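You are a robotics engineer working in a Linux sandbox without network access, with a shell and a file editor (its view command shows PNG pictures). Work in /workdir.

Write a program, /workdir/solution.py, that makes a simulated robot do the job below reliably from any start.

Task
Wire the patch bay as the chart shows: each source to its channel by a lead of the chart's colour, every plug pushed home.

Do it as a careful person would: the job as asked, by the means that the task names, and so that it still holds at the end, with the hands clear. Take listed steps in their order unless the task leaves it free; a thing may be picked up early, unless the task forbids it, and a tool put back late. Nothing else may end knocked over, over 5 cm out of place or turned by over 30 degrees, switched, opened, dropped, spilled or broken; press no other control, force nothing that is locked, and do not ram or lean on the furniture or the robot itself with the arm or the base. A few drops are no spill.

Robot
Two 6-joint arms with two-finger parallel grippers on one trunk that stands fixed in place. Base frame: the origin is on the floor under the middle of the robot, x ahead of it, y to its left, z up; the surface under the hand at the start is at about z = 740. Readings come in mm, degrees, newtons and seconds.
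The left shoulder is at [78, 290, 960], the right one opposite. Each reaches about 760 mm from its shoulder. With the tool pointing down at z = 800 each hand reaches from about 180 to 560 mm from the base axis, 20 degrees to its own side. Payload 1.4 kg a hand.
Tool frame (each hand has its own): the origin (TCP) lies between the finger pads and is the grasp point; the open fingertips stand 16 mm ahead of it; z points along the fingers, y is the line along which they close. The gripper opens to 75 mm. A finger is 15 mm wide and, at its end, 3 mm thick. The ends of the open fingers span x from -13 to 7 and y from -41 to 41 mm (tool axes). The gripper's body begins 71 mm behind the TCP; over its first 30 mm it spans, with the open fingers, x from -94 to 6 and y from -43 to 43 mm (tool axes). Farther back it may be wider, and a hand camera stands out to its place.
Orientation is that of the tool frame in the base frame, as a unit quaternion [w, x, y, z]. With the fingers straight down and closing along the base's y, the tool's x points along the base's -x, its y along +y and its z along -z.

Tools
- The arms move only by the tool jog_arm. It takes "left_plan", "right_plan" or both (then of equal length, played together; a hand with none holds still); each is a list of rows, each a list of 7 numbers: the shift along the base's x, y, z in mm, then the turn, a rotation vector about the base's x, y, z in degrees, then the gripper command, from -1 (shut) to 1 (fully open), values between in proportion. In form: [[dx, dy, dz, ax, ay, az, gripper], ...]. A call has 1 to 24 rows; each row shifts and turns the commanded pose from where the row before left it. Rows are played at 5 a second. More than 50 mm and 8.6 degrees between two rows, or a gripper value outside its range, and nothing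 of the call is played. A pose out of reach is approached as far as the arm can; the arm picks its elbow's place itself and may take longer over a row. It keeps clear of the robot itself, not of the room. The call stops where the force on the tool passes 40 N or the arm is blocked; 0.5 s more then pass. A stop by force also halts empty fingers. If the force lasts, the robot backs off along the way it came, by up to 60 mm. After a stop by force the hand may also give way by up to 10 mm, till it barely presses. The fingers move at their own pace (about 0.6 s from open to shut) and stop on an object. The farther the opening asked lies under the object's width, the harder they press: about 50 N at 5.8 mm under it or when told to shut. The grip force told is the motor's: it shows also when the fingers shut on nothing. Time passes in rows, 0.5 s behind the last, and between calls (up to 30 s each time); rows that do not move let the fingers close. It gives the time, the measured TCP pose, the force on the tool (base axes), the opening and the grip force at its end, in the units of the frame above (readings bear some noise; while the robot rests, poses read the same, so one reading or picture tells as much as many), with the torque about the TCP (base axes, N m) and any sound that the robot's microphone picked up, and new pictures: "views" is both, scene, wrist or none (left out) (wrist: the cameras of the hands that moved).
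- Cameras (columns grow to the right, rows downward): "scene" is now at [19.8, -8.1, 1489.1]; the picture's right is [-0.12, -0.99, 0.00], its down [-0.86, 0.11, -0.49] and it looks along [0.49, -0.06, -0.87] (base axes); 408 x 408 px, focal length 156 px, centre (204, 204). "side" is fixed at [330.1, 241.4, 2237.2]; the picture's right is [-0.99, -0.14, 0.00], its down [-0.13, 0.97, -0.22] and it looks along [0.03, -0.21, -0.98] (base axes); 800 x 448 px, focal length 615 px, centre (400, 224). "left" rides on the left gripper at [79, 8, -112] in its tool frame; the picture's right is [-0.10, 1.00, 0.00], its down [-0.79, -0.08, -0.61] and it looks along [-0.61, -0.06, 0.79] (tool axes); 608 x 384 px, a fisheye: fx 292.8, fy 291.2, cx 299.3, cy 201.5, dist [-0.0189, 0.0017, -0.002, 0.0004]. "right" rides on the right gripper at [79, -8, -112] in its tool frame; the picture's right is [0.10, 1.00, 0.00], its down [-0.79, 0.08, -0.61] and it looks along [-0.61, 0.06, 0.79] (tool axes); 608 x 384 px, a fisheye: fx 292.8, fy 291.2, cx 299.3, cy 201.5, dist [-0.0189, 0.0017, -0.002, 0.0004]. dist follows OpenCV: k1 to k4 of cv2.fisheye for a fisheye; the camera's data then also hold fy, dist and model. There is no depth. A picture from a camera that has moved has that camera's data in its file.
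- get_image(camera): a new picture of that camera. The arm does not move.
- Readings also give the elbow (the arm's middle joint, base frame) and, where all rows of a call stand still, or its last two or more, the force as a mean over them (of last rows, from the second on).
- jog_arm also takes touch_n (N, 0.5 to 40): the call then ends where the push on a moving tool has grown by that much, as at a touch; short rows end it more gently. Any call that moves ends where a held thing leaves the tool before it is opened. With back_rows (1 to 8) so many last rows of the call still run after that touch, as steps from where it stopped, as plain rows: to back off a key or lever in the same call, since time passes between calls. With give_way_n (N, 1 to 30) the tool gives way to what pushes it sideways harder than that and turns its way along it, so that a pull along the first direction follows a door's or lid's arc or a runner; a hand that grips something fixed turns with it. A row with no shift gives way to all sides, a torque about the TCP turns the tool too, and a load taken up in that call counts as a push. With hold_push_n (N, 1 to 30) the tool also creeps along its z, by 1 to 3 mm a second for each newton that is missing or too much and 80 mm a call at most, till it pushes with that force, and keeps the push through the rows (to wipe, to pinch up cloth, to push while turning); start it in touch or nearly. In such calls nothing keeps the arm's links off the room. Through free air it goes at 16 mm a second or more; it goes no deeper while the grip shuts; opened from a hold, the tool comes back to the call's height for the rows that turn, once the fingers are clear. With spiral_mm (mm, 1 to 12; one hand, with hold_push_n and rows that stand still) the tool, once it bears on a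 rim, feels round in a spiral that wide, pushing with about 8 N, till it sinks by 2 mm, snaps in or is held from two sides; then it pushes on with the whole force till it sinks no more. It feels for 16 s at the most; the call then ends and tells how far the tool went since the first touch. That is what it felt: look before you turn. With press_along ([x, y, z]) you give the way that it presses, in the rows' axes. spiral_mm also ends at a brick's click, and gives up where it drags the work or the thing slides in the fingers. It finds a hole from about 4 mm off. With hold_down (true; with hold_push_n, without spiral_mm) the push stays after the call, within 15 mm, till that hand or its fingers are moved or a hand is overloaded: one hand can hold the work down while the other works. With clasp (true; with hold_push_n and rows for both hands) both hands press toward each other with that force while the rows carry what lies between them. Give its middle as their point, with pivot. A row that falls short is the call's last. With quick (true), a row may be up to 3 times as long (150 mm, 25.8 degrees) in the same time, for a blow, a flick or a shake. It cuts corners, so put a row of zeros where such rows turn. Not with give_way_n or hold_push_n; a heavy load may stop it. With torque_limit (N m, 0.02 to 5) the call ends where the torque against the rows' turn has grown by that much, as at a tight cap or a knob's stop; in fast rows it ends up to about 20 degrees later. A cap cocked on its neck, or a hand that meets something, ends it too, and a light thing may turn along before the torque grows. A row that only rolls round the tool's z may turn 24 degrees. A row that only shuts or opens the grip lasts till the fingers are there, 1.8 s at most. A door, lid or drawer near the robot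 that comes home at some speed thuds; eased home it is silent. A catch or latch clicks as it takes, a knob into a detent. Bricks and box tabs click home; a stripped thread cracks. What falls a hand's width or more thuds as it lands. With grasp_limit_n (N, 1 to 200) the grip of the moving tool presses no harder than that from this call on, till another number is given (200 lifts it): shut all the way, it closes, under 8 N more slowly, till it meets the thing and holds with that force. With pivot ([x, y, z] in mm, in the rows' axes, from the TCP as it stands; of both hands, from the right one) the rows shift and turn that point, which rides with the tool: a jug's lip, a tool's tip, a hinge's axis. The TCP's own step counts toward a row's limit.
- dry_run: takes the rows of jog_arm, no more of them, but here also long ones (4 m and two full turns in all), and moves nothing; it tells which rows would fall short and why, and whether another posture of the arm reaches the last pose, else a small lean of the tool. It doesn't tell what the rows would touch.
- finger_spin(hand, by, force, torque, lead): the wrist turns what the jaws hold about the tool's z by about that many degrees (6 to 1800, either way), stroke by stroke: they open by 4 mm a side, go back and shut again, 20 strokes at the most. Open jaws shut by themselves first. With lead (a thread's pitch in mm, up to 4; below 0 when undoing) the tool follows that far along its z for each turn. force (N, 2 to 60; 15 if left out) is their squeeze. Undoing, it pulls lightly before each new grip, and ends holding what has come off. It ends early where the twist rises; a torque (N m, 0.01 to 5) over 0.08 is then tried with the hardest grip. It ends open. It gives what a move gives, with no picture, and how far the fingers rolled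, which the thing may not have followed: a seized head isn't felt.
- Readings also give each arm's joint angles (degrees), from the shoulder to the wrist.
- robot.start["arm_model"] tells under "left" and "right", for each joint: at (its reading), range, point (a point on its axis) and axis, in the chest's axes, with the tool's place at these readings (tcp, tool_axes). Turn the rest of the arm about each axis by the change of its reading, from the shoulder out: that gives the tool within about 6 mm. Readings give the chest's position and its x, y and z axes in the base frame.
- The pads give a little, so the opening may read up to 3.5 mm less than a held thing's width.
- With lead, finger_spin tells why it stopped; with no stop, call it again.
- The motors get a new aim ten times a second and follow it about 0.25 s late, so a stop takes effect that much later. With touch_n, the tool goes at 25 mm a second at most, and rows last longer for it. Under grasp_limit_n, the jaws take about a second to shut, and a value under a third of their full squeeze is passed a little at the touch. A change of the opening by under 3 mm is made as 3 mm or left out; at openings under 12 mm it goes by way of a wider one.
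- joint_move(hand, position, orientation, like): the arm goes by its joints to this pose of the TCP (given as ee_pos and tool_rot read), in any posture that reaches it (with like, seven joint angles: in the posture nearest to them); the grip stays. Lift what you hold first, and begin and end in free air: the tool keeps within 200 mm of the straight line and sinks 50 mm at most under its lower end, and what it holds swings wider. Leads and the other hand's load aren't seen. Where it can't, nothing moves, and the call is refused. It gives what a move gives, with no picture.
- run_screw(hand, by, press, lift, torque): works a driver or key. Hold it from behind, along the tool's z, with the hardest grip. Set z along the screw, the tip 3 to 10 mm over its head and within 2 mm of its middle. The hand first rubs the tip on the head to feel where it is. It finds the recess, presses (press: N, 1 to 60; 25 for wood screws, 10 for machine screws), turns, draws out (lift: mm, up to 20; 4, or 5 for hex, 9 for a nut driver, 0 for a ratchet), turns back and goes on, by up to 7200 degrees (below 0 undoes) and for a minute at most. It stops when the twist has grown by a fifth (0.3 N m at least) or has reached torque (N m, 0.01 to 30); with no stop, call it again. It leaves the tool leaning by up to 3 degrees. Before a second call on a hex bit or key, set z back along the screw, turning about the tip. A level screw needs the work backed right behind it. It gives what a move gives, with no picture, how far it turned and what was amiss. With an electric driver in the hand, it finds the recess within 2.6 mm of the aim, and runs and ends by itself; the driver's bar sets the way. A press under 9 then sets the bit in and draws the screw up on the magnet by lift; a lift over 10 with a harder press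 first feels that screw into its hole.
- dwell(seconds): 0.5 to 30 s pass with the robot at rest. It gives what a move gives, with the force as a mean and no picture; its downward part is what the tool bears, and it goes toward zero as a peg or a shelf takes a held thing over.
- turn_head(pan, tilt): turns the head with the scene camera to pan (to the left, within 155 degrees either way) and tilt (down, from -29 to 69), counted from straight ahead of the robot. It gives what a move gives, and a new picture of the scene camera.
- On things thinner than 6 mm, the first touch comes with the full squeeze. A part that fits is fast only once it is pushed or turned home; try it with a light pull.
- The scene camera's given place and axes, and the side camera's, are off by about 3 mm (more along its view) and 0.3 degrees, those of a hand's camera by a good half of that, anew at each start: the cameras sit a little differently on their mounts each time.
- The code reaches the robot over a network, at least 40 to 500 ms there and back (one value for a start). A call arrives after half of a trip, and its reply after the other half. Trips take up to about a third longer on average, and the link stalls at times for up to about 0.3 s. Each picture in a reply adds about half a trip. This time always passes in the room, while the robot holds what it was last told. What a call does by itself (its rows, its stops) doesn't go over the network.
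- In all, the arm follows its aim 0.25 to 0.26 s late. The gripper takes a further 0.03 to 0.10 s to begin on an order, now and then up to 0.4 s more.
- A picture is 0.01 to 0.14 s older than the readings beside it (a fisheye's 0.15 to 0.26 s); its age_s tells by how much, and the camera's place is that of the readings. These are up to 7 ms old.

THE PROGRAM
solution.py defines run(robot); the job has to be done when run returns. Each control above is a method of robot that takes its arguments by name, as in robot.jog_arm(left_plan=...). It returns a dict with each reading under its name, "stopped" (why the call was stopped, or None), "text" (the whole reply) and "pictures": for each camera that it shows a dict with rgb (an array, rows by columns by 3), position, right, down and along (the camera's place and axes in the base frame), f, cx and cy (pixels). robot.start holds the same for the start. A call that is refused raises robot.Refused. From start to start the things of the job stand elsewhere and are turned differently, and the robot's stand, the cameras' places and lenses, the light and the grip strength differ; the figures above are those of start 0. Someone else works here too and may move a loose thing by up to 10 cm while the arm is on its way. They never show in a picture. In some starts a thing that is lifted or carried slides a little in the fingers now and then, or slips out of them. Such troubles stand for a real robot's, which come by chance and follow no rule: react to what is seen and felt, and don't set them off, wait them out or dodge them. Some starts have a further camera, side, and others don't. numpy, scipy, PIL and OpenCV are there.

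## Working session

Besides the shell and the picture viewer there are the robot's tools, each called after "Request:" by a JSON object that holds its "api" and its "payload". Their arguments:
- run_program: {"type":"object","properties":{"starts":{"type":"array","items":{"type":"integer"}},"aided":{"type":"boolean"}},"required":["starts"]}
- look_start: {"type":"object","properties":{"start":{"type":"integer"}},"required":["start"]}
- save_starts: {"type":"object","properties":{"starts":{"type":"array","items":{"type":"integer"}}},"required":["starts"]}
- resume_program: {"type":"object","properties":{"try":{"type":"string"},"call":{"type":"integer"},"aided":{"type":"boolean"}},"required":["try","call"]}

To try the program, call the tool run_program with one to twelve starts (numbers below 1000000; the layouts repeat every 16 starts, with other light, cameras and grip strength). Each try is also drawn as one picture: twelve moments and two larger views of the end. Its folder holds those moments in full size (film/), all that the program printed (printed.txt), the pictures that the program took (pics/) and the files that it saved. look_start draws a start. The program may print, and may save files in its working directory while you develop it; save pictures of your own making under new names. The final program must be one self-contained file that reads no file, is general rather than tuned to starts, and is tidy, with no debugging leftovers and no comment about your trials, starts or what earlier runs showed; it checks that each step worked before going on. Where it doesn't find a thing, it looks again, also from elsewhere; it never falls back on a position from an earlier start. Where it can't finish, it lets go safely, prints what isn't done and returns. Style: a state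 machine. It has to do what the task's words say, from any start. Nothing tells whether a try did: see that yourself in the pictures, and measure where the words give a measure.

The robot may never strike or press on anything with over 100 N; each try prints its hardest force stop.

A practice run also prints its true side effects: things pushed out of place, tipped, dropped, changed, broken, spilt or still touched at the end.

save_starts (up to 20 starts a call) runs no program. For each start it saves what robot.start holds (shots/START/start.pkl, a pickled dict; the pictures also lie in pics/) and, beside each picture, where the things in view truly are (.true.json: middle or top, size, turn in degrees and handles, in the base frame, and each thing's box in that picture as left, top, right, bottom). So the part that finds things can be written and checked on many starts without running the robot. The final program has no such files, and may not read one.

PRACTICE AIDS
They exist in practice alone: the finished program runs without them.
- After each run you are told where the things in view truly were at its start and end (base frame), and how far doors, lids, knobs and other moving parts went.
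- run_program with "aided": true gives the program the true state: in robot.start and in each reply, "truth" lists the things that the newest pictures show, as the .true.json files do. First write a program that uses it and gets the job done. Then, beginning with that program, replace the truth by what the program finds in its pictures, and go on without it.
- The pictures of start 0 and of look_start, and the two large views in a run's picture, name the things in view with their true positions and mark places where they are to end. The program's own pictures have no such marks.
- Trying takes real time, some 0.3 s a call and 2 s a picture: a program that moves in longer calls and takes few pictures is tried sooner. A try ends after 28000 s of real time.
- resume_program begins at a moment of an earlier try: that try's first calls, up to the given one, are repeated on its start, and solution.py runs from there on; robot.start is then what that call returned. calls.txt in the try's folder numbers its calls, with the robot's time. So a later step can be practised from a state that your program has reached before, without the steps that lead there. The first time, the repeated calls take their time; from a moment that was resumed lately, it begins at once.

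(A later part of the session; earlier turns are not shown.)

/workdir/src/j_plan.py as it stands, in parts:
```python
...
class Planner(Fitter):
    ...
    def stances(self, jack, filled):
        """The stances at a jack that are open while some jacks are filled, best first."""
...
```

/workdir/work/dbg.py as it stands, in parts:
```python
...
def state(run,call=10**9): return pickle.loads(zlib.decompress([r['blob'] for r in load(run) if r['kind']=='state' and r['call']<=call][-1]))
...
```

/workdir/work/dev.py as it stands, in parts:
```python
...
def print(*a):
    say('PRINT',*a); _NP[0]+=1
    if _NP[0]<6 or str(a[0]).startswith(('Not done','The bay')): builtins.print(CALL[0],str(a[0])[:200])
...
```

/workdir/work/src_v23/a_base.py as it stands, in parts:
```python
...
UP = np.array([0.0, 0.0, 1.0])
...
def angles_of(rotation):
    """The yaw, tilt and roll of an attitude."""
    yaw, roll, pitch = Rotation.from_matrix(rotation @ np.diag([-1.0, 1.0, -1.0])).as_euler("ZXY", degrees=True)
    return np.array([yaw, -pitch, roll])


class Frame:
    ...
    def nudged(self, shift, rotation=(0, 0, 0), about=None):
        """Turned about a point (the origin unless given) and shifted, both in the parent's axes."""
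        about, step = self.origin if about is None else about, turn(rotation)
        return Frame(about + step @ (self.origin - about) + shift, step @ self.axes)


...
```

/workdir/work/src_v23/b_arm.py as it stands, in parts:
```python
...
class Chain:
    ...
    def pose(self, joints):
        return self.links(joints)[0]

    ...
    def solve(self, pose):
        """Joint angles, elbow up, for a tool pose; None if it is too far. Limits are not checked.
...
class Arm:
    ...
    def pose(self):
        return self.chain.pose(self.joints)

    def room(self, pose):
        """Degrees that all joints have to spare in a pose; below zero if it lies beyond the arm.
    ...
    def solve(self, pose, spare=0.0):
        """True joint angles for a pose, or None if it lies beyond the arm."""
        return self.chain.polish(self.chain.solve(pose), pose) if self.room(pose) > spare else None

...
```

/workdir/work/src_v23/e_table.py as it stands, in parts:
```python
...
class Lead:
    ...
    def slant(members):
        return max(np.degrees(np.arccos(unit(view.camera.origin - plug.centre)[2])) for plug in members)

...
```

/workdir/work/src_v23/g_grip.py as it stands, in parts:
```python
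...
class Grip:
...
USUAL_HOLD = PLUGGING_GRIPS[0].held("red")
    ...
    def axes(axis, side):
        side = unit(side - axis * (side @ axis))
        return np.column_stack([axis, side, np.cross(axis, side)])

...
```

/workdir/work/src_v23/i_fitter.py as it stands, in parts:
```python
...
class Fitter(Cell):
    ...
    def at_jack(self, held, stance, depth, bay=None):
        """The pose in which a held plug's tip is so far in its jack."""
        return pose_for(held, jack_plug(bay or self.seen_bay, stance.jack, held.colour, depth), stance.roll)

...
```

View /workdir/work/m.png

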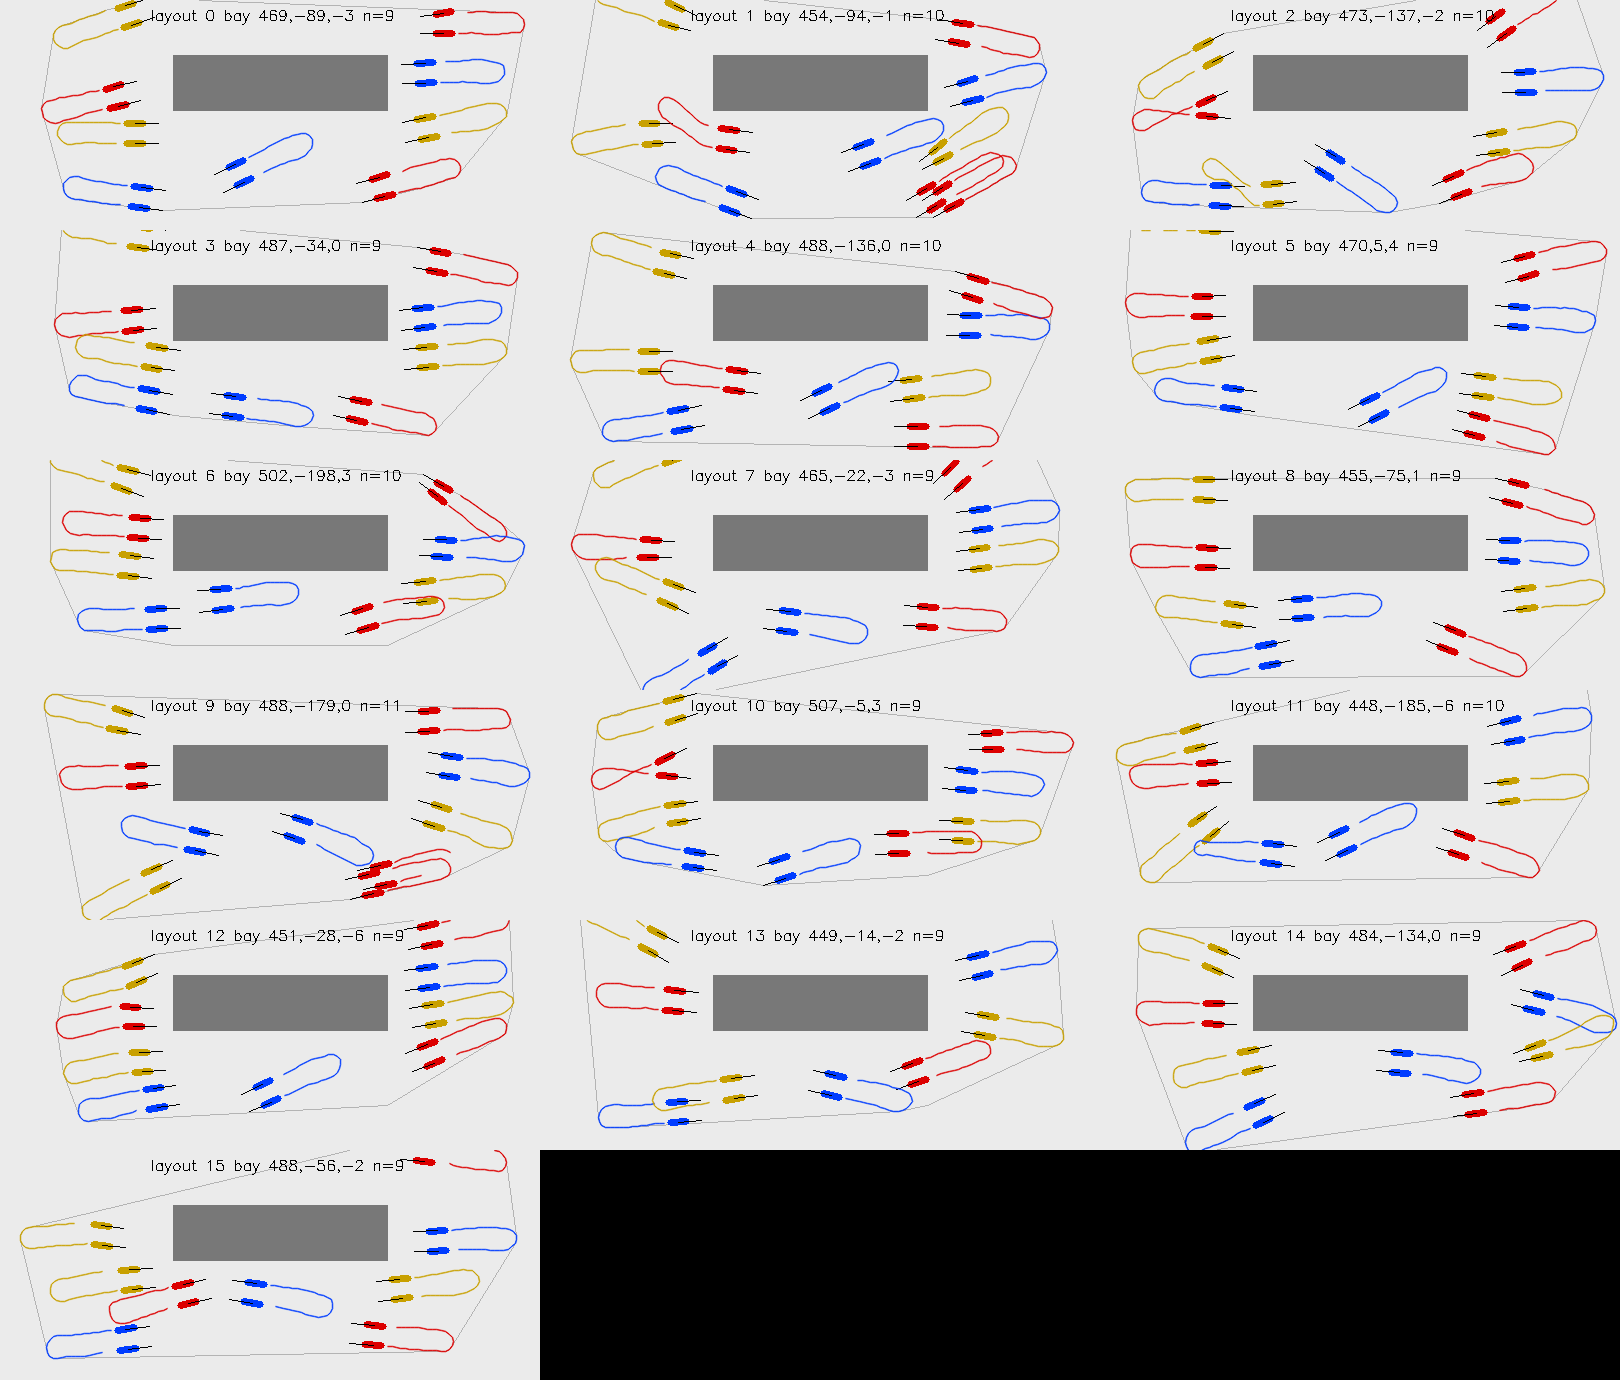

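```bash
cd /workdir && for s in 161 169; do awk -F'[[ ]' '$2>=13 && $2<=23' runs/022_start$s/out.txt | grep -v STATE | cut -c1-330; done
```

```text
[13 49s]   r look_from/travel/move/follow [ 423.  -105.6 1130.9] [ 1.8 51.9  0.1] lag [-0.2  0.7 -1.  -0.5 -0.2 -0.4] F [-3.38, -1.87, -4.03] w 0.0 PIC  
[14 52s]   r look_from/travel/move/follow [ 453.2 -162.2 1104.2] [16.7 54.6 -0.3] lag [-0.4  0.7 -1.7 -0.5 -0.8 -0.5] F [-3.54, -0.33, -3.67] w 0.0 PIC  
[14 52s] CHART [Wire(jacks=(0, 10), colour='red'), Wire(jacks=(1, 12), colour='red'), Wire(jacks=(2, 9), colour='red'), Wire(jacks=(3, 14), colour='blue'), Wire(jacks=(4, 11), colour='blue'), Wire(jacks=(5, 16), colour='blue'), Wire(jacks=(6, 13), colour='yellow'), Wire(jacks=(7, 17), colour='yellow'), Wire(jacks=(8, 15), colour
[15 56s]   r look_from/travel/move/follow [ 368.4 -174.   925.9] [ -0.3 -10.1  -0.1] lag [-0.2  1.2 -1.   0.8 -0.7  0.7] F [-5.42, -1.73, -1.57] w 0.0 PIC  
[15 56s] LEADS b(512,-393,109)/(472,-400,103) y(382,-328,124)/(359,-338,114) b(385,-168,114)/(348,-183,112) r(408,95,-100)/(368,101,-99) b(249,102,-108)/(287,89,-108) r(297,-310,116)/(262,-330,116)
[16 60s]   r look_from/travel/move/follow [ 338.7 -413.2  925.6] [ -0.3 -10.2   0.1] lag [-0.1  1.2 -1.2  0.8  0.7 -0.4] F [-5.36, 1.72, -1.45] w 0.0 PIC  
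[16 60s] LEADS b(512,-393,109)/(472,-400,103) b(385,-168,114)/(348,-183,112) r(408,95,-100)/(368,101,-99) b(249,102,-108)/(287,89,-108) y(376,-324,121)/(353,-332,113) r(257,-320,118)/(292,-301,118)
[17 64s]   r look_from/travel/move/follow [ 432.8 -433.5  945.5] [0.5 4.7 0. ] lag [ 0.3  1.3 -1.2  0.7  0.6  0.8] F [-6.43, 1.82, -2.33] w 0.0 PIC  
[17 64s] LEADS b(385,-168,114)/(348,-183,112) r(408,95,-100)/(368,101,-99) b(249,102,-108)/(287,89,-108) r(257,-320,118)/(292,-301,118) b(504,-390,104)/(465,-399,102) y(351,-336,115)/(374,-327,125) r(579,-370,77)
[18 68s]   r look_from/travel/move/follow [ 502.3 -437.3  971.1] [ 0.1 19.9 -0.1] lag [ 0.2  1.2 -1.1  0.9  0.5  0.5] F [-5.43, 0.96, -2.1] w 0.0 PIC  
[18 68s] LEADS b(385,-168,114)/(348,-183,112) r(408,95,-100)/(368,101,-99) b(249,102,-108)/(287,89,-108) r(257,-320,118)/(292,-301,118) b(504,-390,104)/(465,-399,102) y(351,-336,115)/(374,-327,125) r(581,-374,78)/(620,-383,79)
[19 72s]   r step_aside/travel/move/follow [ 296.8 -482.  1008.3] [-15.1  14.8  -0.1] lag [-0.  -0.9  0.3  1.   0.6 -0.3] F [3.7, -1.3, 1.8] w 0.0   
[20 76s]   l look_from/travel/move/follow [335.8  19.2 939.4] [-0.1 -0.4  0.2] lag [ 0.4  1.2 -0.8  0.3 -0.5  0.6] F [-4.41, 4.68, -2.26] w 0.0 PIC  
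[20 76s] LEADS r(257,-320,118)/(292,-301,118) b(504,-390,104)/(465,-399,102) y(351,-336,115)/(374,-327,125) r(581,-374,78)/(620,-383,79) r(292,-334,120)/(256,-356,117) r(422,88,-103)/(382,97,-103) b(299,89,-114)/(261,106,-114) y(397,243,-88)/(438,248,-91) b(384,-178,108)/(346,-191,109)
[21 80s]   l look_from/travel/move/follow [357.  230.6 924.3] [ -0.1 -10.7   0.4] lag [-0.5  0.9  0.6  0.6  0.4 -0.6] F [-0.61, -0.25, 1.03] w 0.0 PIC  
[21 80s] LEADS r(257,-320,118)/(292,-301,118) b(504,-390,104)/(465,-399,102) y(351,-336,115)/(374,-327,125) r(581,-374,78)/(620,-383,79) r(292,-334,120)/(256,-356,117) r(422,88,-103)/(382,97,-103) y(397,243,-88)/(438,248,-91) b(384,-178,108)/(346,-191,109) b(297,78,-112)/(259,93,-111)
[22 84s]   l look_from/travel/move/follow [452.6 245.6 945.2] [-0.1  4.4 -0. ] lag [-0.4  0.7 -0.4  0.2 -0.6 -0.5] F [-6.62, 0.21, -1.83] w 0.0 PIC  
[22 84s] LEADS r(257,-320,118)/(292,-301,118) b(504,-390,104)/(465,-399,102) y(351,-336,115)/(374,-327,125) r(581,-374,78)/(620,-383,79) r(292,-334,120)/(256,-356,117) y(397,243,-88)/(438,248,-91) b(384,-178,108)/(346,-191,109) b(297,78,-112)/(259,93,-111) r(421,88,-100)/(381,95,-100)
[23 88s]   l look_from/travel/move/follow [520.9 240.6 971.6] [-0.4 19.8  0.1] lag [-0.5  1.1 -0.9  0.7 -0.6 -0.4] F [-7.58, 0.54, -3.09] w 0.0 PIC  
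[23 88s] LEADS r(257,-320,118)/(292,-301,118) b(504,-390,104)/(465,-399,102) y(351,-336,115)/(374,-327,125) r(581,-374,78)/(620,-383,79) r(292,-334,120)/(256,-356,117) y(397,243,-88)/(438,248,-91) b(384,-178,108)/(346,-191,109) b(297,78,-112)/(259,93,-111) r(421,88,-100)/(381,95,-100) y(672,190,-115)/(634,205,-105)
[23 88s] MOVE L8r+0 right blue  from (-67,-85,110) grip (42.0, -7, -10) cost 0.6 land (-112,68,62) cpu 4.6
[13 50s]   r look_from/travel/move/follow [ 456.8 -190.2 1130.2] [ 3.3 51.8  0.1] lag [-0.5  0.7 -1.1 -0.6 -0.3 -0.5] F [-3.43, -0.61, -3.32] w 0.0 PIC  
[14 52s]   r look_from/travel/move/follow [ 489.4 -246.9 1108.7] [18.  54.9  0.2] lag [-0.4  0.7 -0.7 -1.2 -0.8 -0.7] F [-3.88, 0.92, -3.39] w 0.0 PIC  
[14 52s] CHART [Wire(jacks=(0, 10), colour='red'), Wire(jacks=(1, 12), colour='red'), Wire(jacks=(2, 9), colour='red'), Wire(jacks=(3, 14), colour='blue'), Wire(jacks=(4, 11), colour='blue'), Wire(jacks=(5, 16), colour='blue'), Wire(jacks=(6, 13), colour='yellow'), Wire(jacks=(7, 17), colour='yellow'), Wire(jacks=(8, 15), colour
[15 56s]   r look_from/travel/move/follow [ 386.  -259.1  932.3] [-0.2 -5.3  0. ] lag [-0.4  1.1 -0.8  0.5 -0.6  0.5] F [-5.78, 0.03, -1.2] w 0.0 PIC  
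[15 56s] LEADS y(474,-500,73)/(437,-486,70) b(439,-222,69)/(402,-206,68) b(582,-520,97)/(542,-513,88) r(345,-365,104)/(306,-376,103) b(410,-18,-102)/(370,-11,-101) r(643,-474,113) y(339,78,-70) y(303,60,-67)
[16 61s]   r look_from/travel/move/follow [ 364.4 -499.4  933. ] [ 0.  -5.9  0.3] lag [-0.3  0.6 -0.1  0.   0.5 -0.5] F [-5.48, 3.7, -1.59] w 0.0 PIC  
[16 61s] LEADS y(474,-500,73)/(437,-486,70) b(439,-222,69)/(402,-206,68) b(582,-520,97)/(542,-513,88) b(410,-18,-102)/(370,-11,-101) r(643,-474,113) y(339,78,-70) y(303,60,-67) r(301,-364,102)/(341,-355,103)
[17 64s]   r look_from/travel/move/follow [ 452.8 -517.1  954.7] [-0.  10.   0.1] lag [ 0.4  1.8 -1.8  1.  -0.5  0.5] F [-7.49, 3.57, -2.99] w 0.0 PIC  
[17 64s] LEADS y(474,-500,73)/(437,-486,70) b(439,-222,69)/(402,-206,68) b(410,-18,-102)/(370,-11,-101) r(643,-474,113) y(339,78,-70) y(303,60,-67) r(301,-364,102)/(341,-355,103) b(576,-522,80)/(536,-517,81)
[18 68s]   r look_from/travel/move/follow [ 511.  -519.   980.8] [-0.4 25.2 -0.1] lag [ 0.2 -1.6 -0.4 -0.5 -0.9  0.3] F [2.83, -2.2, -0.39] w 0.0 PIC  
[18 68s] LEADS y(474,-500,73)/(437,-486,70) b(439,-222,69)/(402,-206,68) b(410,-18,-102)/(370,-11,-101) y(339,78,-70) y(303,60,-67) r(301,-364,102)/(341,-355,103) b(576,-522,80)/(536,-517,81) r(667,-476,90)/(626,-476,92)
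[19 74s]   r look_from/travel/move/follow [366.5 -70.1 939.1] [-0.  -0.1 -0.3] lag [ 0.4  1.6 -1.5  0.7 -0.9  0.5] F [-5.29, -4.09, -1.73] w 0.0 PIC  
[19 74s] LEADS y(474,-500,73)/(437,-486,70) r(301,-364,102)/(341,-355,103) b(576,-522,80)/(536,-517,81) r(667,-476,90)/(626,-476,92) b(450,-223,73)/(412,-207,71) y(350,79,-66)/(314,61,-65) b(421,-19,-102)/(381,-11,-101) r(555,113,-97)/(514,112,-95) r(319,-390,101) r(358,-379,101)
[20 79s]   r step_aside/travel/move/follow [ 299.9 -479.8 1007.4] [-15.6  14.4   0.1] lag [-0.6  0.7 -1.   0.8 -0.9 -1.1] F [-2.9, 2.6, -3.1] w 0.0   
[21 82s]   l look_from/travel/move/follow [383.3 141.5 927.4] [ -0.3 -10.2  -0.1] lag [ 0.4  1.4 -1.2  0.6 -0.5  0.8] F [-5.72, 3.06, -1.6] w 0.0 PIC  
[21 82s] LEADS y(474,-500,73)/(437,-486,70) r(301,-364,102)/(341,-355,103) b(576,-522,80)/(536,-517,81) r(667,-476,90)/(626,-476,92) b(450,-223,73)/(412,-207,71) y(350,79,-66)/(314,61,-65) r(555,113,-97)/(514,112,-95) r(319,-390,101) r(358,-379,101) b(413,-17,-104)/(374,-7,-104)
[22 86s]   l look_from/travel/move/follow [477.5 162.6 948.5] [ 0.2  5.1 -0.1] lag [-0.3  1.9 -1.6  0.8 -0.6 -0.6] F [-8.31, 2.28, -3.07] w 0.0 PIC  
[22 86s] LEADS y(474,-500,73)/(437,-486,70) r(301,-364,102)/(341,-355,103) b(576,-522,80)/(536,-517,81) r(667,-476,90)/(626,-476,92) b(450,-223,73)/(412,-207,71) y(350,79,-66)/(314,61,-65) r(319,-390,101) r(358,-379,101) r(558,109,-88)/(518,108,-87) b(427,-16,-101)/(388,-8,-101)
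[23 90s]   l look_from/travel/move/follow [509.1 159.9 976.5] [-0.1 24.4  0.2] lag [ 0.4 -1.7  0.8 -0.7  0.7 -0.6] F [6.84, -2.15, 2.33] w 0.0 PIC  
[23 90s] LEADS y(474,-500,73)/(437,-486,70) r(301,-364,102)/(341,-355,103) b(576,-522,80)/(536,-517,81) r(667,-476,90)/(626,-476,92) b(450,-223,73)/(412,-207,71) y(350,79,-66)/(314,61,-65) r(319,-390,101) r(358,-379,101) r(558,109,-88)/(518,108,-87) b(427,-16,-101)/(388,-8,-101) y(630,146,-101)/(668,136,-106)
[23 90s] MOVE U4r+0 right blue  from (-76,-28,71) grip (42.0, 0, 0) cost 0.0 land (-124,-61,-60) cpu 4.5
```

```bash
cd /workdir && grep -n "DEPTH 13\|inspect_state$" runs/022_start173/out.txt | cut -c1-100; awk -F'[[ ]' '$2>=738' runs/022_start173/out.txt | grep DEPTH | awk '{printf "%s %s:%.1f ", $1,$4,$5}'; echo; awk -F'[[ ]' '$2>=690 && $2<=738' runs/022_start173/out.txt | grep -v LEADS | cut -c1-230
```

```text
185:[118 342s] DEPTH 13 30.488200233215764
1171:[737 2012s] STATE inspect_state
1186:[741 2029s] DEPTH 13 28.6503229841324
1199:[742 2033s] DEPTH 13 27.76095780886459
1213:[743 2037s] DEPTH 13 27.722991476990444
[739 11:29.8 [739 12:30.5 [739 1:30.4 [739 2:30.9 [739 9:31.4 [739 10:30.7 [739 0:30.6 [739 3:30.2 [741 11:30.8 [741 4:30.3 [741 13:28.7 [741 12:30.1 [741 1:29.1 [741 2:28.9 [741 9:30.3 [741 10:31.4 [741 0:29.5 [741 14:30.3 [741 3:30.2 [741 5:30.4 [742 11:30.0 [742 4:29.4 [742 13:27.8 [742 6:30.6 [742 12:28.7 [742 1:29.9 [742 2:29.0 [742 10:30.2 [742 14:31.0 [742 3:29.0 [742 5:30.8 [742 16:30.2 [742 15:29.3 [742 7:30.5 [743 4:29.5 [743 13:27.7 [743 6:28.2 [743 12:29.5 [743 14:30.3 [743 3:29.7 [743 5:29.2 [743 16:29.4 [743 15:28.9 [743 8:31.2 [743 7:29.8 [743 17:30.6 [744 6:28.8 [744 14:29.1 [744 5:29.8 [744 16:30.4 [744 15:28.4 [744 8:29.2 [744 7:28.9 [744 17:30.0 
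[690 1881s]   r check_state/release/grip [ 432.8 -146.   823.7] [-0.8 36.9 -1.1] lag [-0.1  0.1 -0.2  0.1 -0.  -0.1] F [-1.88, -1.0, -0.42] w 21.3   
[691 1884s]   r check_state/release/follow [ 407.4 -141.7  896. ] [-1.7 37.  -0.6] lag [ 0.4 -1.3 -0.6  0.7  0.8  0.1] F [0.55, -0.74, -2.76] w 21.3 PIC  
[691 1884s] DEPTH 7 30.10041167632994
[691 1884s] STATE plan_state
[691 1884s] STATE find_mate_state
[692 1888s]   r look_from/travel/move/follow [ 371.1 -344.6  928.2] [  0.4 -10.4  -0.9] lag [-0.2  0.4  0.4 -0.1  0.4 -0.7] F [-5.2, 0.99, -1.36] w 0.0 PIC  
[692 1888s] MATE U8 PLAN ['(-61,-318,-49)']
[692 1888s] STATE plan_state
[692 1888s] MOVE L9r+47 right yellow  from (-61,-318,-49) grip (42.0, 0, 0) cost 0.0  cpu 0.0
[692 1888s] STATE pick_state
[693 1893s]   r pick_state/travel/move/follow [ 373.8 -321.9  801.9] [-52.7  41.9   0.8] lag [ 0.5  0.3  1.4 -1.5  1.1 -0. ] F [0.42, -0.7, 2.42] w 27.9 PIC  
[694 1896s]   r pick_state/pick/shut_at/settle [ 367.5 -323.4  768.3] [-50.   42.   -0.1] lag [-0.1  0.6  0.8 -0.9  1.   0.4] F [-1.0, 0.4, 2.2] w 27.9   
[695 1897s]   r pick/shut_at/move/follow [ 365.3 -322.6  754.5] [-49.1  42.1  -0.8] lag [ 0.7  1.4  0.7 -2.  -0.8 -0.4] F [-1.5, -0.5, 7.1] w 27.9   
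[696 1898s]   r pick_state/pick/shut_at/press [ 367.1 -321.6  755. ] [-47.2  42.4  -1.3] lag [0.8 0.9 0.8 0.2 0.  0.3] F [0.7, -1.9, 2.5] w 27.9   
[697 1900s]   r pick_state/pick/shut_at/grip [ 368.1 -319.9  755.1] [-47.4  42.3  -0.6] lag [0.7 1.  0.8 0.3 0.1 0.2] F [1.43, -0.66, 2.8] w 12.3 PIC  
[697 1900s] BOTTOM [ 3.7  0.  -0. ] pitch 0.4 yaw -0.2 q 0.82 slid 3.7
[698 1902s]   r pick_state/pick/follow [ 373.8 -329.4  797.9] [-50.1  42.2   0.3] lag [-0.3 -1.  -0.6  0.5 -0.7  0.2] F [-0.14, 0.5, -3.65] w 12.3 PIC  
[698 1902s] PICKED yellow [ 376.1 -332.3  743.9] -50 (42.0, 0, 0) w 12.3 [ 4.2 -0.  -0. ] pitch 0.5 yaw 0.0 q 0.82 bite 6.8
[698 1902s] STATE carry_state
[699 1906s]   r carry_state/bring/move/follow [ 345.3 -237.5  878.9] [-3.4 40.7 46.2] lag [-0.4  0.4 -0.4  0.1 -1.4 -0.7] F [-2.31, 2.91, -0.55] w 12.3 PIC  
[699 1906s] STATE enter_state
[700 1910s]   r enter_state/enter/move/follow [ 374.1 -196.5  779. ] [-1.4 41.2 46.8] lag [ 0.5  1.1 -0.  -2.4  0.6  0.4] F [-1.2, -1.54, 3.11] w 12.3 PIC  
[701 1913s]   r enter_state/enter/settle [ 389. -195.  778.] [ 1.3 42.4 47. ] lag [ 0.6  0.9 -0.  -0.1  0.6  0.3] F [-1.76, -1.0, 1.7] w 12.3 PIC  
[701 1913s] TIP 17 [-4.4  1.5  0.3] held [-0.8 -0.3  1.1] pitch 0.1 yaw -0.7 q 0.69 dir [ 0.5 -0.7] bay [454.7 -13.7 786.3] 0.2
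[702 1916s]   r enter_state/enter/settle [ 388.5 -195.5  778.3] [ 1.9 43.3 46.9] lag [ 0.4  0.9 -0.1  0.2  0.6  0.5] F [-1.72, -0.79, 2.03] w 12.3 PIC  
[702 1916s] TIP 17 [-5.7  1.1 -0.9] held [-0.1 -0.2  0.9] pitch 0.3 yaw -0.6 q 0.68 dir [ 0.  -0.9] bay [455.1 -13.7 787. ] 0.3
[703 1919s]   r enter_state/enter/settle [ 387.6 -197.   778.4] [ 1.5 42.8 47.2] lag [ 0.6  1.2 -0.1 -0.1  0.8  0.5] F [-1.54, -0.9, 2.63] w 12.3 PIC  
[703 1919s] TIP 17 [-5.  -0.8  0.9] held [-0.2 -0.3  1. ] pitch 0.3 yaw -0.7 q 0.69 dir [-0.6 -0.2] bay [453.7 -13.6 785.9] 0.5
[704 1921s]   r enter_state/enter [ 398.4 -196.5  779.7] [ 1.9 43.5 47.2] lag [ 0.5  1.1 -0.2  0.2  0.7  0.4] F [-2.0, -0.1, 3.4] w 12.3   
[705 1922s]   r enter_state/enter/press [ 405.8 -197.3  778. ] [-0.2 42.4 47.1] lag [ 0.   0.3 -1.9 -4.5  2.4  0.1] F [-6.46, -0.16, 1.32] w 12.3 PIC  
[705 1922s] TIP 17 [12.1 -0.1  0.5] held [-0.5 -0.3  1.1] pitch 0.3 yaw -0.6 q 0.63 dir [-1.1 -0.4] bay [457.1 -16.  785.5] -0.5
[705 1922s] STATE seat_state
[706 1928s]   l seat/hold_bay/move/follow [495.6 -56.2 885.1] [-94.   39.4  -2.7] lag [ 0.6 -2.7  6.  -4.1  1.9  1.7] F [-8.5, 6.1, -1.0] w 0.0   
[707 1930s]   l seat/hold_bay/move/follow [496.5 -49.5 859.3] [-92.   38.8  -5. ] lag [  0.3  -5.5  12.2 -12.9   2.6   1.5] F [-1.4, -0.1, -0.2] w 0.0  stopped in row 5 (left hand): the force on the tool passed its limit at 40 N (
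[707 1930s] PRINT SEAT: the left arm: stopped in row 5 (left hand): the force on the tool passed its limit at 40 N (the readings are from after the stop); the commanded pose is now the measured one
[707 1930s] STATE recover_state
[708 1931s]   r recover_state/let_go_bay/relax [ 408.6 -197.1  778.8] [-0.7 42.6 47.1] lag [-0.  -0.  -0.   0.1 -0.  -0. ] F [0.18, 0.26, 0.24] w 12.3   
[709 1932s]   r recover_state/let_go_bay/relax [ 408.4 -197.1  778.6] [-0.7 42.6 47.1] lag [0. 0. 0. 0. 0. 0.] F [-0.2, 1.2, -0.4] w 12.3   
[710 1934s]   l recover_state/let_go_bay/relax [496.4 -49.5 859.3] [-92.   38.8  -5. ] lag [0. 0. 0. 0. 0. 0.] F [-1.37, 0.59, -0.18] w 0.0   
[711 1935s]   l recover_state/let_go_bay/relax [496.4 -49.5 859.3] [-92.   38.8  -5. ] lag [0. 0. 0. 0. 0. 0.] F [-1.33, 0.17, -0.13] w 0.0   
[712 1940s]   l recover_state/let_go_bay/move/follow [ 300.9  481.7 1004.2] [15.5 14.   0.4] lag [-0.4  0.2 -0.8  1.3  0.1  0.3] F [-3.6, -3.5, -2.9] w 0.0   
[713 1942s]   r recover_state/release/grip [ 408.6 -196.8  778.7] [-0.8 42.5 47.2] lag [-0. -0. -0.  0. -0. -0.] F [-0.39, -0.13, -0.17] w 21.3   
[714 1944s]   r recover_state/release/follow [ 383.  -234.1  836.4] [-0.2 43.6 46. ] lag [-0.4 -0.9  0.5  0.9 -1.3 -0.4] F [2.81, 1.06, -2.73] w 21.3 PIC  
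[714 1944s] STATE check_state
[715 1946s]   r view_jack/travel/move/follow [ 340.7 -238.3  892.7] [-2.6 42.4 46. ] lag [-0.2  0.6  0.5 -0.2 -1.3 -0.4] F [0.11, 1.32, 1.96] w 21.3 PIC  
[715 1946s] DEPTH 17 12.132007049391234
[715 1946s] STATE regrip_state
[716 1949s]   r regrip_state/regrip/move/follow [ 397.2 -239.5  809.8] [-4.2 39.5 47. ] lag [ 0.5  0.6 -1.1 -0.2  0.4  0.3] F [-2.6, -0.1, 2.3] w 24.3   
[717 1952s]   r regrip_state/regrip/settle [ 399.8 -218.2  791.2] [-3.4 40.2 46.6] lag [ 0.5  0.9  0.1 -0.4  0.3  0.6] F [0.32, -1.57, 3.05] w 24.3 PIC  
[718 1955s]   r regrip_state/regrip/settle [ 397.9 -197.5  774.4] [-0.5 40.6 47.3] lag [ 0.6  0.7 -0.2 -1.4  0.7  0.7] F [-2.2, -1.4, 4.7] w 24.3   
[719 1957s]   r regrip_state/regrip/grip [ 398.3 -196.4  775.6] [ 0.  41.  47.7] lag [ 0.5  0.6 -0.2 -0.9  1.1  0.5] F [-3.08, -1.78, 4.63] w 12.6 PIC  
[719 1957s] TIP 17 [14.1 -0.6  0.9] held [8.1 0.2 1.8] pitch 3.2 yaw 1.3 q 0.52 dir [-1.9  3.5] bay [453.2 -14.1 784.8] 0.3
[719 1957s] STATE seat_state
[720 1962s]   l seat/hold_bay/move/follow [501.  -59.2 892.8] [-92.9  39.5   0.6] lag [ 0.2  1.3 -0.6  1.   0.2  0.6] F [-8.2, 4.8, -0.8] w 0.0   
[721 1964s]   l seat/hold_bay/move/follow [495.6 -53.6 857.7] [-91.4  41.8  -4.1] lag [ 0.3  1.3  2.2 -3.5  1.1 -0. ] F [4.1, -2.4, 9.0] w 0.0   
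[722 1966s]   l seat_state/seat/hold_bay/press [495.9 -50.9 844.7] [-90.1  40.6  -5.8] lag [ 0.1  9.3  7.9  7.  10.2 -0.9] F [2.4, -0.6, 26.7] w 0.0   
[723 1970s]   r seat_state/seat/press [ 412.4 -197.3  776.4] [ 0.1 43.1 46.6] lag [ -1.   -1.6  -4.1 -13.    6.5   0.3] F [-13.56, 0.85, 2.21] w 12.3 PIC  
[723 1970s] TIP 17 [21.  -0.8  0.7] held [ 3.6 -0.5  2.5] pitch 0.2 yaw -0.8 q 0.50 dir [-1.8 -0.6] bay [458.1 -16.6 783. ] -0.3
[724 1974s]   r seat_state/seat/press [ 418.9 -198.1  776.9] [ 0.2 43.8 45.9] lag [ -1.3  -2.   -6.2 -18.6  10.5   0.6] F [-23.04, 0.55, 3.29] w 12.3 PIC  
[724 1974s] TIP 17 [26.4 -5.   4.9] held [ 4.8 -0.2 -0.9] pitch 11.3 yaw -0.7 q 0.39 dir [-16.5  12.7] bay [459.6 -17.5 782.8] -0.3
[725 1978s]   r seat_state/seat/press [ 419.9 -198.4  777. ] [ 0.4 43.5 45.9] lag [ -1.   -2.2  -7.6 -21.3  12.8   1. ] F [-28.28, -2.4, 5.43] w 12.3 PIC  
[725 1978s] TIP 17 [27.6 -4.4  3.3] held [ 5.7 -0.1 -0.3] pitch 9.1 yaw -1.7 q 0.39 dir [-14.3   8. ] bay [460.5 -17.6 782.4] -0.3
[726 1983s]   r seat_state/seat/press [ 420.1 -198.7  776.9] [ 0.6 43.2 46. ] lag [ -1.   -2.4  -7.8 -21.5  12.9   0.9] F [-27.67, -0.87, 4.71] w 12.3 PIC  
[726 1983s] TIP 17 [23.9 -6.8  6.9] held [ 3.2 -0.7 -1.2] pitch 16.3 yaw 0.3 q 0.39 dir [-20.3  18.3] bay [460.8 -17.9 782.4] -0.3
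[727 1987s]   r seat_state/seat/press [ 420.3 -198.7  776.8] [ 0.7 42.8 46.4] lag [ -1.   -2.7  -7.6 -21.4  13.    0.7] F [-30.06, -2.23, 5.53] w 12.3 PIC  
[727 1987s] TIP 17 [26.1 -0.3  0.6] held [ 3.4 -0.4  2.6] pitch 0.9 yaw -0.5 q 0.54 dir [-0.8 -0.9] bay [460.9 -17.8 782.4] -0.4
[728 1991s]   r seat_state/seat/press [ 420.3 -199.   776.9] [ 0.8 42.5 46.6] lag [ -1.1  -2.5  -7.5 -21.3  12.9   0.7] F [-28.18, -0.83, 3.85] w 12.3 PIC  
[728 1991s] TIP 17 [25.7 -0.6  0.5] held [ 3.2 -0.5  2.8] pitch 1.2 yaw -0.6 q 0.55 dir [-0.8 -1.2] bay [460.9 -17.8 782.4] -0.4
[729 1996s]   r seat_state/seat/press [ 420.  -199.   776.9] [ 0.7 42.2 47. ] lag [ -1.1  -2.7  -7.7 -20.8  12.9   0.5] F [-28.25, -0.87, 4.46] w 12.3 PIC  
[729 1996s] PRINT SEAT: the yellow plug doesn't show between the fingers
[729 1996s] STATE recover_state
[730 1998s]   r recover_state/let_go_bay/relax [ 415.8 -196.3  777.4] [-1.9 39.1 49.1] lag [-0.  -0.1 -0.2 -0.7  1.1 -0.2] F [-2.4, -0.2, 2.6] w 12.3   
[731 1998s]   r recover_state/let_go_bay/relax [ 416.4 -197.1  777.2] [-0.5 40.2 48.3] lag [ 0.   0.1  0.1 -0.4  0.2  0.1] F [-2.3, -0.7, 2.7] w 12.3   
[732 2000s]   l recover_state/let_go_bay/relax [498.4 -55.3 858.7] [-91.2  42.3  -3.8] lag [-0.   1.6 -0.1  0.7  0.8 -0.2] F [0.3, 1.2, 5.2] w 0.0   
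[733 2001s]   l recover_state/let_go_bay/relax [497.3 -51.9 857.8] [-92.2  41.8  -3.6] lag [ 0.1  0.   0.1 -0.3  0.2  0.2] F [-4.1, 2.3, 1.3] w 0.0   
[734 2006s]   l recover_state/let_go_bay/move/follow [ 301.3  482.2 1005.2] [15.4 14.   0.9] lag [-0.7  0.2 -0.6  1.3 -0.   0.3] F [-2.9, -2.9, -2.8] w 0.0   
[735 2008s]   r recover_state/release/grip [ 416.1 -197.1  777.5] [-1.  39.9 48.6] lag [ 0.   0.1 -0.1 -0.2  0.2  0. ] F [-1.01, -0.13, -0.52] w 21.3   
[736 2010s]   r recover_state/release/follow [ 396.4 -235.   837.6] [-0.  41.9 47.5] lag [-0.5 -1.   0.7  1.  -1.6 -0.8] F [2.99, 0.82, -3.26] w 21.3 PIC  
[736 2010s] STATE check_state
[737 2012s]   r view_jack/travel/move/follow [ 345.2 -238.2  898.9] [-1.4 43.5 46.2] lag [-0.2  0.3  0.9 -0.9  0.4 -0.5] F [0.06, 0.68, 2.41] w 21.3 PIC  
[737 2012s] DEPTH 17 29.271374032664653
[737 2012s] STATE plan_state
[737 2012s] STATE inspect_state
[738 2017s]   r step_aside/travel/move/follow [ 303.2 -480.8 1006.9] [-14.4  15.8  -0.1] lag [-0.2  0.8 -1.1  1.5  1.1 -0.5] F [-2.9, 3.3, -3.1] w 21.3   
```

```bash
cd /workdir && cat > work/t65.py <<'E'
exec(open('/workdir/work/dbg.py').read())
for run,call in (('022_start161',133),('022_start168',323)):
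    c=state(run,call); arm=c.left
    print(run,'low',arm.chain.low,'high',arm.chain.high,'offs',arm.offsets)
    print('joints',arm.joints,'room',arm.room(arm.pose),arm.pose.origin,angles_of(arm.pose.axes))
    st=c.stance; back=-c.seen_bay.axes[:,0]; sl=c.slant(st)
    for way in (14*sl+5*back,45*sl+20*back,50*sl+25*(back+UP)):
        p=arm.pose.nudged(way); print(arm.chain.solve(p),arm.room(p))
    print([(s.arm.hand,s.roll,round(s.cost,1)) for s in c.stances(15,())])
    for d in (-22,12,30):
        p=c.at_jack(USUAL_HOLD,st,d,c.bay); print(d,p.origin,arm.chain.solve(p),arm.room(p))
    print(c.bay.origin,c.seen_bay.origin)
E
python3 work/t65.py; ls runs/022_start161
```

```text
022_start161 low [-148.  -88.    2.  -88.    2. -118.] high [173. 118. 175.  88. 178. 118.] offs [-0.28 -0.49 -0.25 -3.52 -1.95  0.41]
joints [ 58.63  79.41  22.57  51.1  125.02  49.47] room -9.17583812639566 [ 435.65 -185.21  798.94] [-0.76 43.09 -0.66]
[ 59.06  77.17  23.89  52.29 125.22  49.94] -7.857941551328366
[ 60.39  72.34  26.43  55.43 125.8   51.41] -5.314926836319842
None -90.0
[('right', 0, 0.0), ('right', -22, 0.4), ('left', -22, 0.4), ('right', 22, 0.8), ('left', 0, 1.0), ('right', -47, 2.0), ('left', -47, 2.0), ('right', 47, 2.2)]
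-22 [ 367.8  -180.08  783.57] [ 64.37  64.76  54.54  38.25 126.49  55.23] 16.101791329698997
12 [ 401.79 -181.05  783.57] [ 61.2   69.89  44.59  40.98 125.23  51.65] 12.83867969517209
30 [ 419.78 -181.56  783.57] [ 59.6   73.79  36.9   43.76 124.55  49.88] 5.148273817761293
[454.53 -94.52 740.  ] [458.44 -94.7  751.2 ]
022_start168 low [-148.  -88.    2.  -88.    2. -118.] high [173. 118. 175.  88. 178. 118.] offs [-2.93  0.52  0.51  1.74 -0.82 -1.05]
joints [ 60.8   71.13  38.86  49.33 126.46  58.1 ] room 6.358564835403229 [ 403.11 -172.89  794.88] [ 4.04 41.2  -0.35]
[ 61.28  69.65  38.6   51.4  126.63  58.66] 6.090516302607426
[ 62.75  66.62  37.48  56.59 127.13  60.39] 4.969195463932351
[ 63.25  66.8   30.28  63.96 127.29  60.97] -2.228423006652264
[('right', 0, 0.0), ('left', 0, 0.0), ('right', 22, 0.4), ('right', -22, 0.4), ('left', -22, 0.4), ('right', 47, 1.6), ('right', -47, 2.0), ('left', -47, 2.0)]
-22 [ 374.54 -165.94  783.57] [ 63.27  63.56  56.77  38.91 127.37  58.  ] 19.479517984887323
12 [ 408.53 -164.86  783.57] [ 59.99  67.83  48.54  40.59 126.15  54.21] 16.037121433522117
30 [ 426.52 -164.28  783.57] [ 58.33  70.88  42.58  42.4  125.48  52.33] 10.07458762121658
[455.95 -75.3  740.  ] [463.91 -84.1  744.68]
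calls.txt
film
film.png
log.pkl
out.txt
pics
printed.txt
solution.py
```

```bash
cd /workdir && awk -F'[[ ]' '$2>=443 && $2<=486' runs/022_start174/out.txt | grep "TIP\|PICKED" | cut -c1-170; awk -F'[[ ]' '$2>=375 && $2<=386' runs/022_start174/out.txt | grep -v "LEADS" | cut -c1-250;  awk -F'[[ ]' '$2>=213 && $2<=341' runs/022_start164/out.txt | grep  "MOVE\|PRINT\|MATE\|PICKED\|DEPTH" | cut -c1-150
```

```text
[449 1312s] PICKED blue [ 478.1 -563.   751.3] 23 (42.0, 0, 0) w 12.5 [-1.8  0.6  0.8] pitch 3.8 yaw -0.1 q 0.82 bite 7.3
[455 1340s] TIP 11 [-1.8 -5.2 -3.1] held [ 3.2  0.5 -0.2] pitch 4.7 yaw 1.2 q 0.69 dir [1.6 0.7] bay [ 488.9 -132.4  793.3] -0.5
[456 1343s] TIP 11 [-12.5  -1.3   6.9] held [-4.7  0.6 -0.1] pitch 10.2 yaw -1.0 q 0.61 dir [-3.4  9.7] bay [ 488.8 -132.2  793.4] -0.3
[457 1346s] TIP 11 [-3.2 -1.2 -4. ] held [-2.9  0.4  1.1] pitch 3.5 yaw -0.0 q 0.84 dir [  1.6 -11.7] bay [ 489.5 -133.1  793.5] -0.5
[458 1350s] TIP 11 [-2.2 -0.5  3.2] held [-0.5  0.9 -1.2] pitch 11.4 yaw -1.6 q 0.55 dir [-2.6 14.2] bay [ 488.8 -132.2  793.4] -0.3
[459 1353s] TIP 11 [-8.1  0.2 -1.9] held [-3.   0.4  1.2] pitch 3.5 yaw 0.0 q 0.83 dir [  2.2 -13.9] bay [ 489.3 -132.2  793.4] -0.4
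[461 1357s] TIP 11 [ 2.4  0.1 -1.6] held [-3.6  0.4  1.4] pitch 3.6 yaw 0.0 q 0.83 dir [  3.5 -16.1] bay [ 486.4 -132.5  791. ] -0.2
[464 1363s] TIP 11 [-6.1 -2.8  5. ] held [-1.4  1.1 -2.2] pitch 16.9 yaw -2.7 q 0.52 dir [-3.3 21.3] bay [ 489.2 -133.   793.5] -0.4
[465 1366s] TIP 11 [-8.7  0.6 -1.5] held [-2.9  0.3  1.1] pitch 3.8 yaw -0.1 q 0.81 dir [  3.7 -22.6] bay [ 489.5 -132.   793.2] -0.3
[466 1370s] TIP 11 [ 0.2 -0.1  0.5] held [1.  0.5 0.4] pitch 4.1 yaw 0.9 q 0.65 dir [1.5 0.4] bay [ 488.8 -132.5  793.5] -0.4
[467 1373s] TIP 11 [-10.4  -1.7  11.1] held [-3.6  1.1 -1.8] pitch 17.4 yaw -2.6 q 0.58 dir [-4.9 22.7] bay [ 489.6 -132.5  794.1] -0.0
[468 1376s] TIP 11 [-4.6  0.1 -6. ] held [-2.6  0.4  1.1] pitch 3.8 yaw -0.1 q 0.83 dir [  3.9 -23.4] bay [ 489.5 -132.7  793.4] -0.4
[470 1380s] TIP 11 [ 1.5 -0.4 -6.3] held [-2.7  0.3  1.1] pitch 3.8 yaw -0.1 q 0.80 dir [  5.  -26.4] bay [ 486.3 -132.3  791.6] -0.1
[473 1386s] TIP 11 [-6.9 -2.   6.3] held [-0.6  1.4 -2.9] pitch 18.7 yaw -3.1 q 0.51 dir [-4.3 24.4] bay [ 488.9 -132.8  793.4] -0.4
[474 1390s] TIP 11 [-8.3  1.2 -7.9] held [-2.8  0.4  1.1] pitch 3.8 yaw -0.1 q 0.82 dir [  4.6 -25.8] bay [ 489.7 -132.3  793.3] -0.2
[475 1393s] TIP 11 [ 1.6 -0.4 -3.9] held [2.7 0.5 0.1] pitch 4.1 yaw 1.2 q 0.58 dir [2.5 0.4] bay [ 489.  -132.5  793.7] -0.3
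[476 1396s] TIP 11 [-11.3  -1.3   6.8] held [-1.8  1.  -1.8] pitch 15.6 yaw -2.4 q 0.58 dir [-5.2 19.9] bay [ 489.4 -132.   794. ] -0.0
[477 1400s] TIP 11 [-5.4 -0.2 -7.4] held [-3.   0.4  1.2] pitch 3.7 yaw 0.1 q 0.83 dir [  3.4 -20.4] bay [ 489.3 -132.8  793.3] -0.5
[479 1403s] TIP 11 [ 1.4 -0.2 -9.1] held [-3.   0.3  1.2] pitch 3.8 yaw -0.1 q 0.84 dir [  4.5 -23.1] bay [ 486.5 -132.1  791.2] -0.0
[482 1410s] TIP 11 [-5.5  3.3 -2.3] held [-0.4  0.5  0.6] pitch 4.3 yaw 0.4 q 0.73 dir [ 1.7 -1.4] bay [ 488.8 -132.3  793.3] -0.4
[483 1413s] TIP 11 [-7.2 -0.3  9.7] held [-0.8  1.4 -2.9] pitch 18.9 yaw -2.7 q 0.53 dir [-4.9 25.3] bay [ 489.  -132.5  793.6] -0.3
[484 1416s] TIP 11 [-7.3  3.3 -6.5] held [-3.   0.3  1.2] pitch 3.8 yaw -0.1 q 0.81 dir [  4.4 -26.2] bay [ 489.7 -132.8  793.4] -0.4
[485 1420s] TIP 11 [-1.2  0.8 -0.1] held [-0.6  0.5  0.7] pitch 4.2 yaw 0.5 q 0.73 dir [0.9 0.6] bay [ 488.8 -132.3  793.7] -0.4
[486 1423s] TIP 11 [-8.2  0.8  8.5] held [-3.2  0.9 -1.5] pitch 15.6 yaw -2.2 q 0.59 dir [-4.3 20.3] bay [ 488.6 -132.3  793.7] -0.4
[375 1107s]   l carry_state/lay/move/follow [ 391.1 -127.8  885.8] [ 0.5 39.2  2.2] lag [ 0.5  1.7 -0.2 -0.5  0.5  0.4] F [-3.57, 7.95, -1.25] w 12.5 PIC  
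[375 1107s] STATE enter_state
[376 1111s]   l enter_state/enter/move/follow [ 401.2 -127.6  786.9] [ 0.3 39.3  1.3] lag [-0.   2.1  0.5 -1.2 -1.2 -0.5] F [-0.33, -0.69, 1.73] w 12.5 PIC  
[377 1114s]   l enter_state/enter/settle [ 420.7 -125.7  790. ] [ 2.7 39.6  2.1] lag [-0.1  2.2 -0.7 -0.3 -1.1 -0.7] F [-4.84, 7.41, 0.55] w 12.5 PIC  
[377 1114s] TIP 13 [-6.1  8.1  0.4] held [-0.5 -0.1 -0.9] pitch 1.7 yaw -0.2 q 0.75 dir [ 0.7 -0.7] bay [ 489.1 -131.5  794.7] 2.1
[378 1117s]   l enter_state/enter/settle [ 420.7 -132.1  788.2] [ 2.8 39.8  1. ] lag [-0.3  1.5  0.3 -0.6 -1.5 -1.2] F [-4.71, 8.05, 0.79] w 12.5 PIC  
[378 1117s] TIP 13 [-5.   1.2 -0.6] held [-0.5 -0.1 -1. ] pitch 2.2 yaw -0.4 q 0.77 dir [0.5 0.6] bay [ 488.2 -131.7  794.3] 2.1
[379 1121s]   l enter_state/enter/settle [ 421.6 -131.5  791. ] [ 2.5 39.4  0.6] lag [-0.2  1.6  0.2 -0.2 -1.2 -0.9] F [-4.37, 6.97, 0.91] w 12.5 PIC  
[379 1121s] TIP 13 [-6.1  2.4  1. ] held [-1.  -0.1 -0.9] pitch 2.1 yaw -0.5 q 0.76 dir [-0.4 -0.8] bay [ 489.1 -132.   794.7] 2.2
[380 1124s]   l enter_state/enter/settle [ 424.7 -133.3  790. ] [ 2.8 39.8 -0.2] lag [-0.   1.9 -0.7  0.6 -1.  -0.8] F [-4.7, 7.15, 0.73] w 12.5 PIC  
[380 1124s] TIP 13 [-5.3  4.1 -0.8] held [-0.6 -0.1 -1. ] pitch 2.1 yaw -0.5 q 0.77 dir [ 0.3 -0.6] bay [ 491.2 -134.1  795.8] 2.2
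[381 1128s]   l enter_state/enter/settle [ 422.9 -134.6  791.1] [ 2.7 39.7  0.9] lag [-0.2  1.7 -0.  -0.2 -1.1 -0.9] F [-5.04, 7.72, 0.77] w 12.5 PIC  
[381 1128s] TIP 13 [-3.3 -0.4  1.5] held [ 0.5 -0.  -1.3] pitch 2.5 yaw -1.0 q 0.77 dir [-0.7  0.6] bay [ 488.5 -131.6  794.2] 2.1
[382 1130s]   l enter_state/enter [ 429.6 -133.6  790.7] [ 2.7 39.7  1.3] lag [-0.3  1.7 -0.1 -0.3 -1.4 -1. ] F [-5.7, 7.0, 0.1] w 12.5   
[383 1132s]   l enter_state/enter/press [ 440.7 -135.8  788.5] [ 2.6 38.9 -0.3] lag [-1.3  1.2 -1.  -2.5  4.  -0.8] F [-8.76, 7.16, -0.35] w 12.5 PIC  
[383 1132s] TIP 13 [14.8 -0.6 -0.1] held [-0.4 -0.1 -1. ] pitch 2.2 yaw -0.5 q 0.79 dir [0.3 0.2] bay [ 487.4 -133.1  792.7] 1.9
[383 1132s] STATE seat_state
[384 1136s]   r seat/hold_bay/move/follow [ 501.5 -373.5  945.2] [84.6 10.9  1.5] lag [ 0.5 -0.4  1.9 -1.   1.4 -0.9] F [-4.7, -0.2, -1.5] w 0.0   ['right hand out of reach, approached as far as the arm can: row 16 (row 16: joint 4 at its end (1 is a
[384 1136s] PRINT SEAT: the right arm: joint 4 at its end (1 is at the shoulder)
[384 1136s] STATE recover_state
[385 1138s]   l recover_state/let_go_bay/relax [ 442.4 -137.3  789.7] [ 1.1 39.6  0.1] lag [-0.1  0.2 -0.3  0.2  0.2  0.1] F [-2.3, 4.2, -0.4] w 12.5   
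[386 1139s]   l recover_state/let_go_bay/relax [ 442.1 -134.5  788.7] [ 2.4 39.6  0.4] lag [-0.  -0.2  0.4 -0.4 -0.1 -0.2] F [1.7, -2.1, -0.1] w 12.5   
[213 617s] MATE L5 PLAN ['(-101,168,59)']
[213 617s] MOVE U7l-22 left yellow  from (-101,168,59) grip (42.0, 0, -10) cost 0.4  cpu 0.0
[215 627s] PRINT PICK: the yellow plug isn't where it was
[220 637s] MATE L5 PLAN ['(-96,165,56)']
[220 637s] MOVE U7r+0 right yellow  from (-96,165,56) grip (42.0, 0, -10) cost 0.8  cpu 0.0
[227 655s] PRINT PICK: the right arm: the arm can't take that pose from this posture
[233 670s] MATE L5 PLAN ['(-96,164,53)']
[233 670s] MOVE U7r+0 right yellow  from (-96,164,53) grip (42.0, 0, 10) cost 1.5  cpu 0.0
[235 680s] PRINT PICK: the yellow plug isn't where it was
[240 690s] MATE L5 PLAN ['(-94,167,56)']
[240 690s] MOVE U7l-22 left yellow  from (-94,167,56) grip (42.0, -7, -10) cost 1.3  cpu 0.0
[254 721s] PICKED yellow [386.8  29.2 744.8] 54 (42.0, -7, -10) w 12.1 [-6.6  0.2 -0.9] pitch 1.8 yaw 0.0 q 0.60 bite 6.0
[309 851s] PRINT ENTER: the plug didn't find source 7
```

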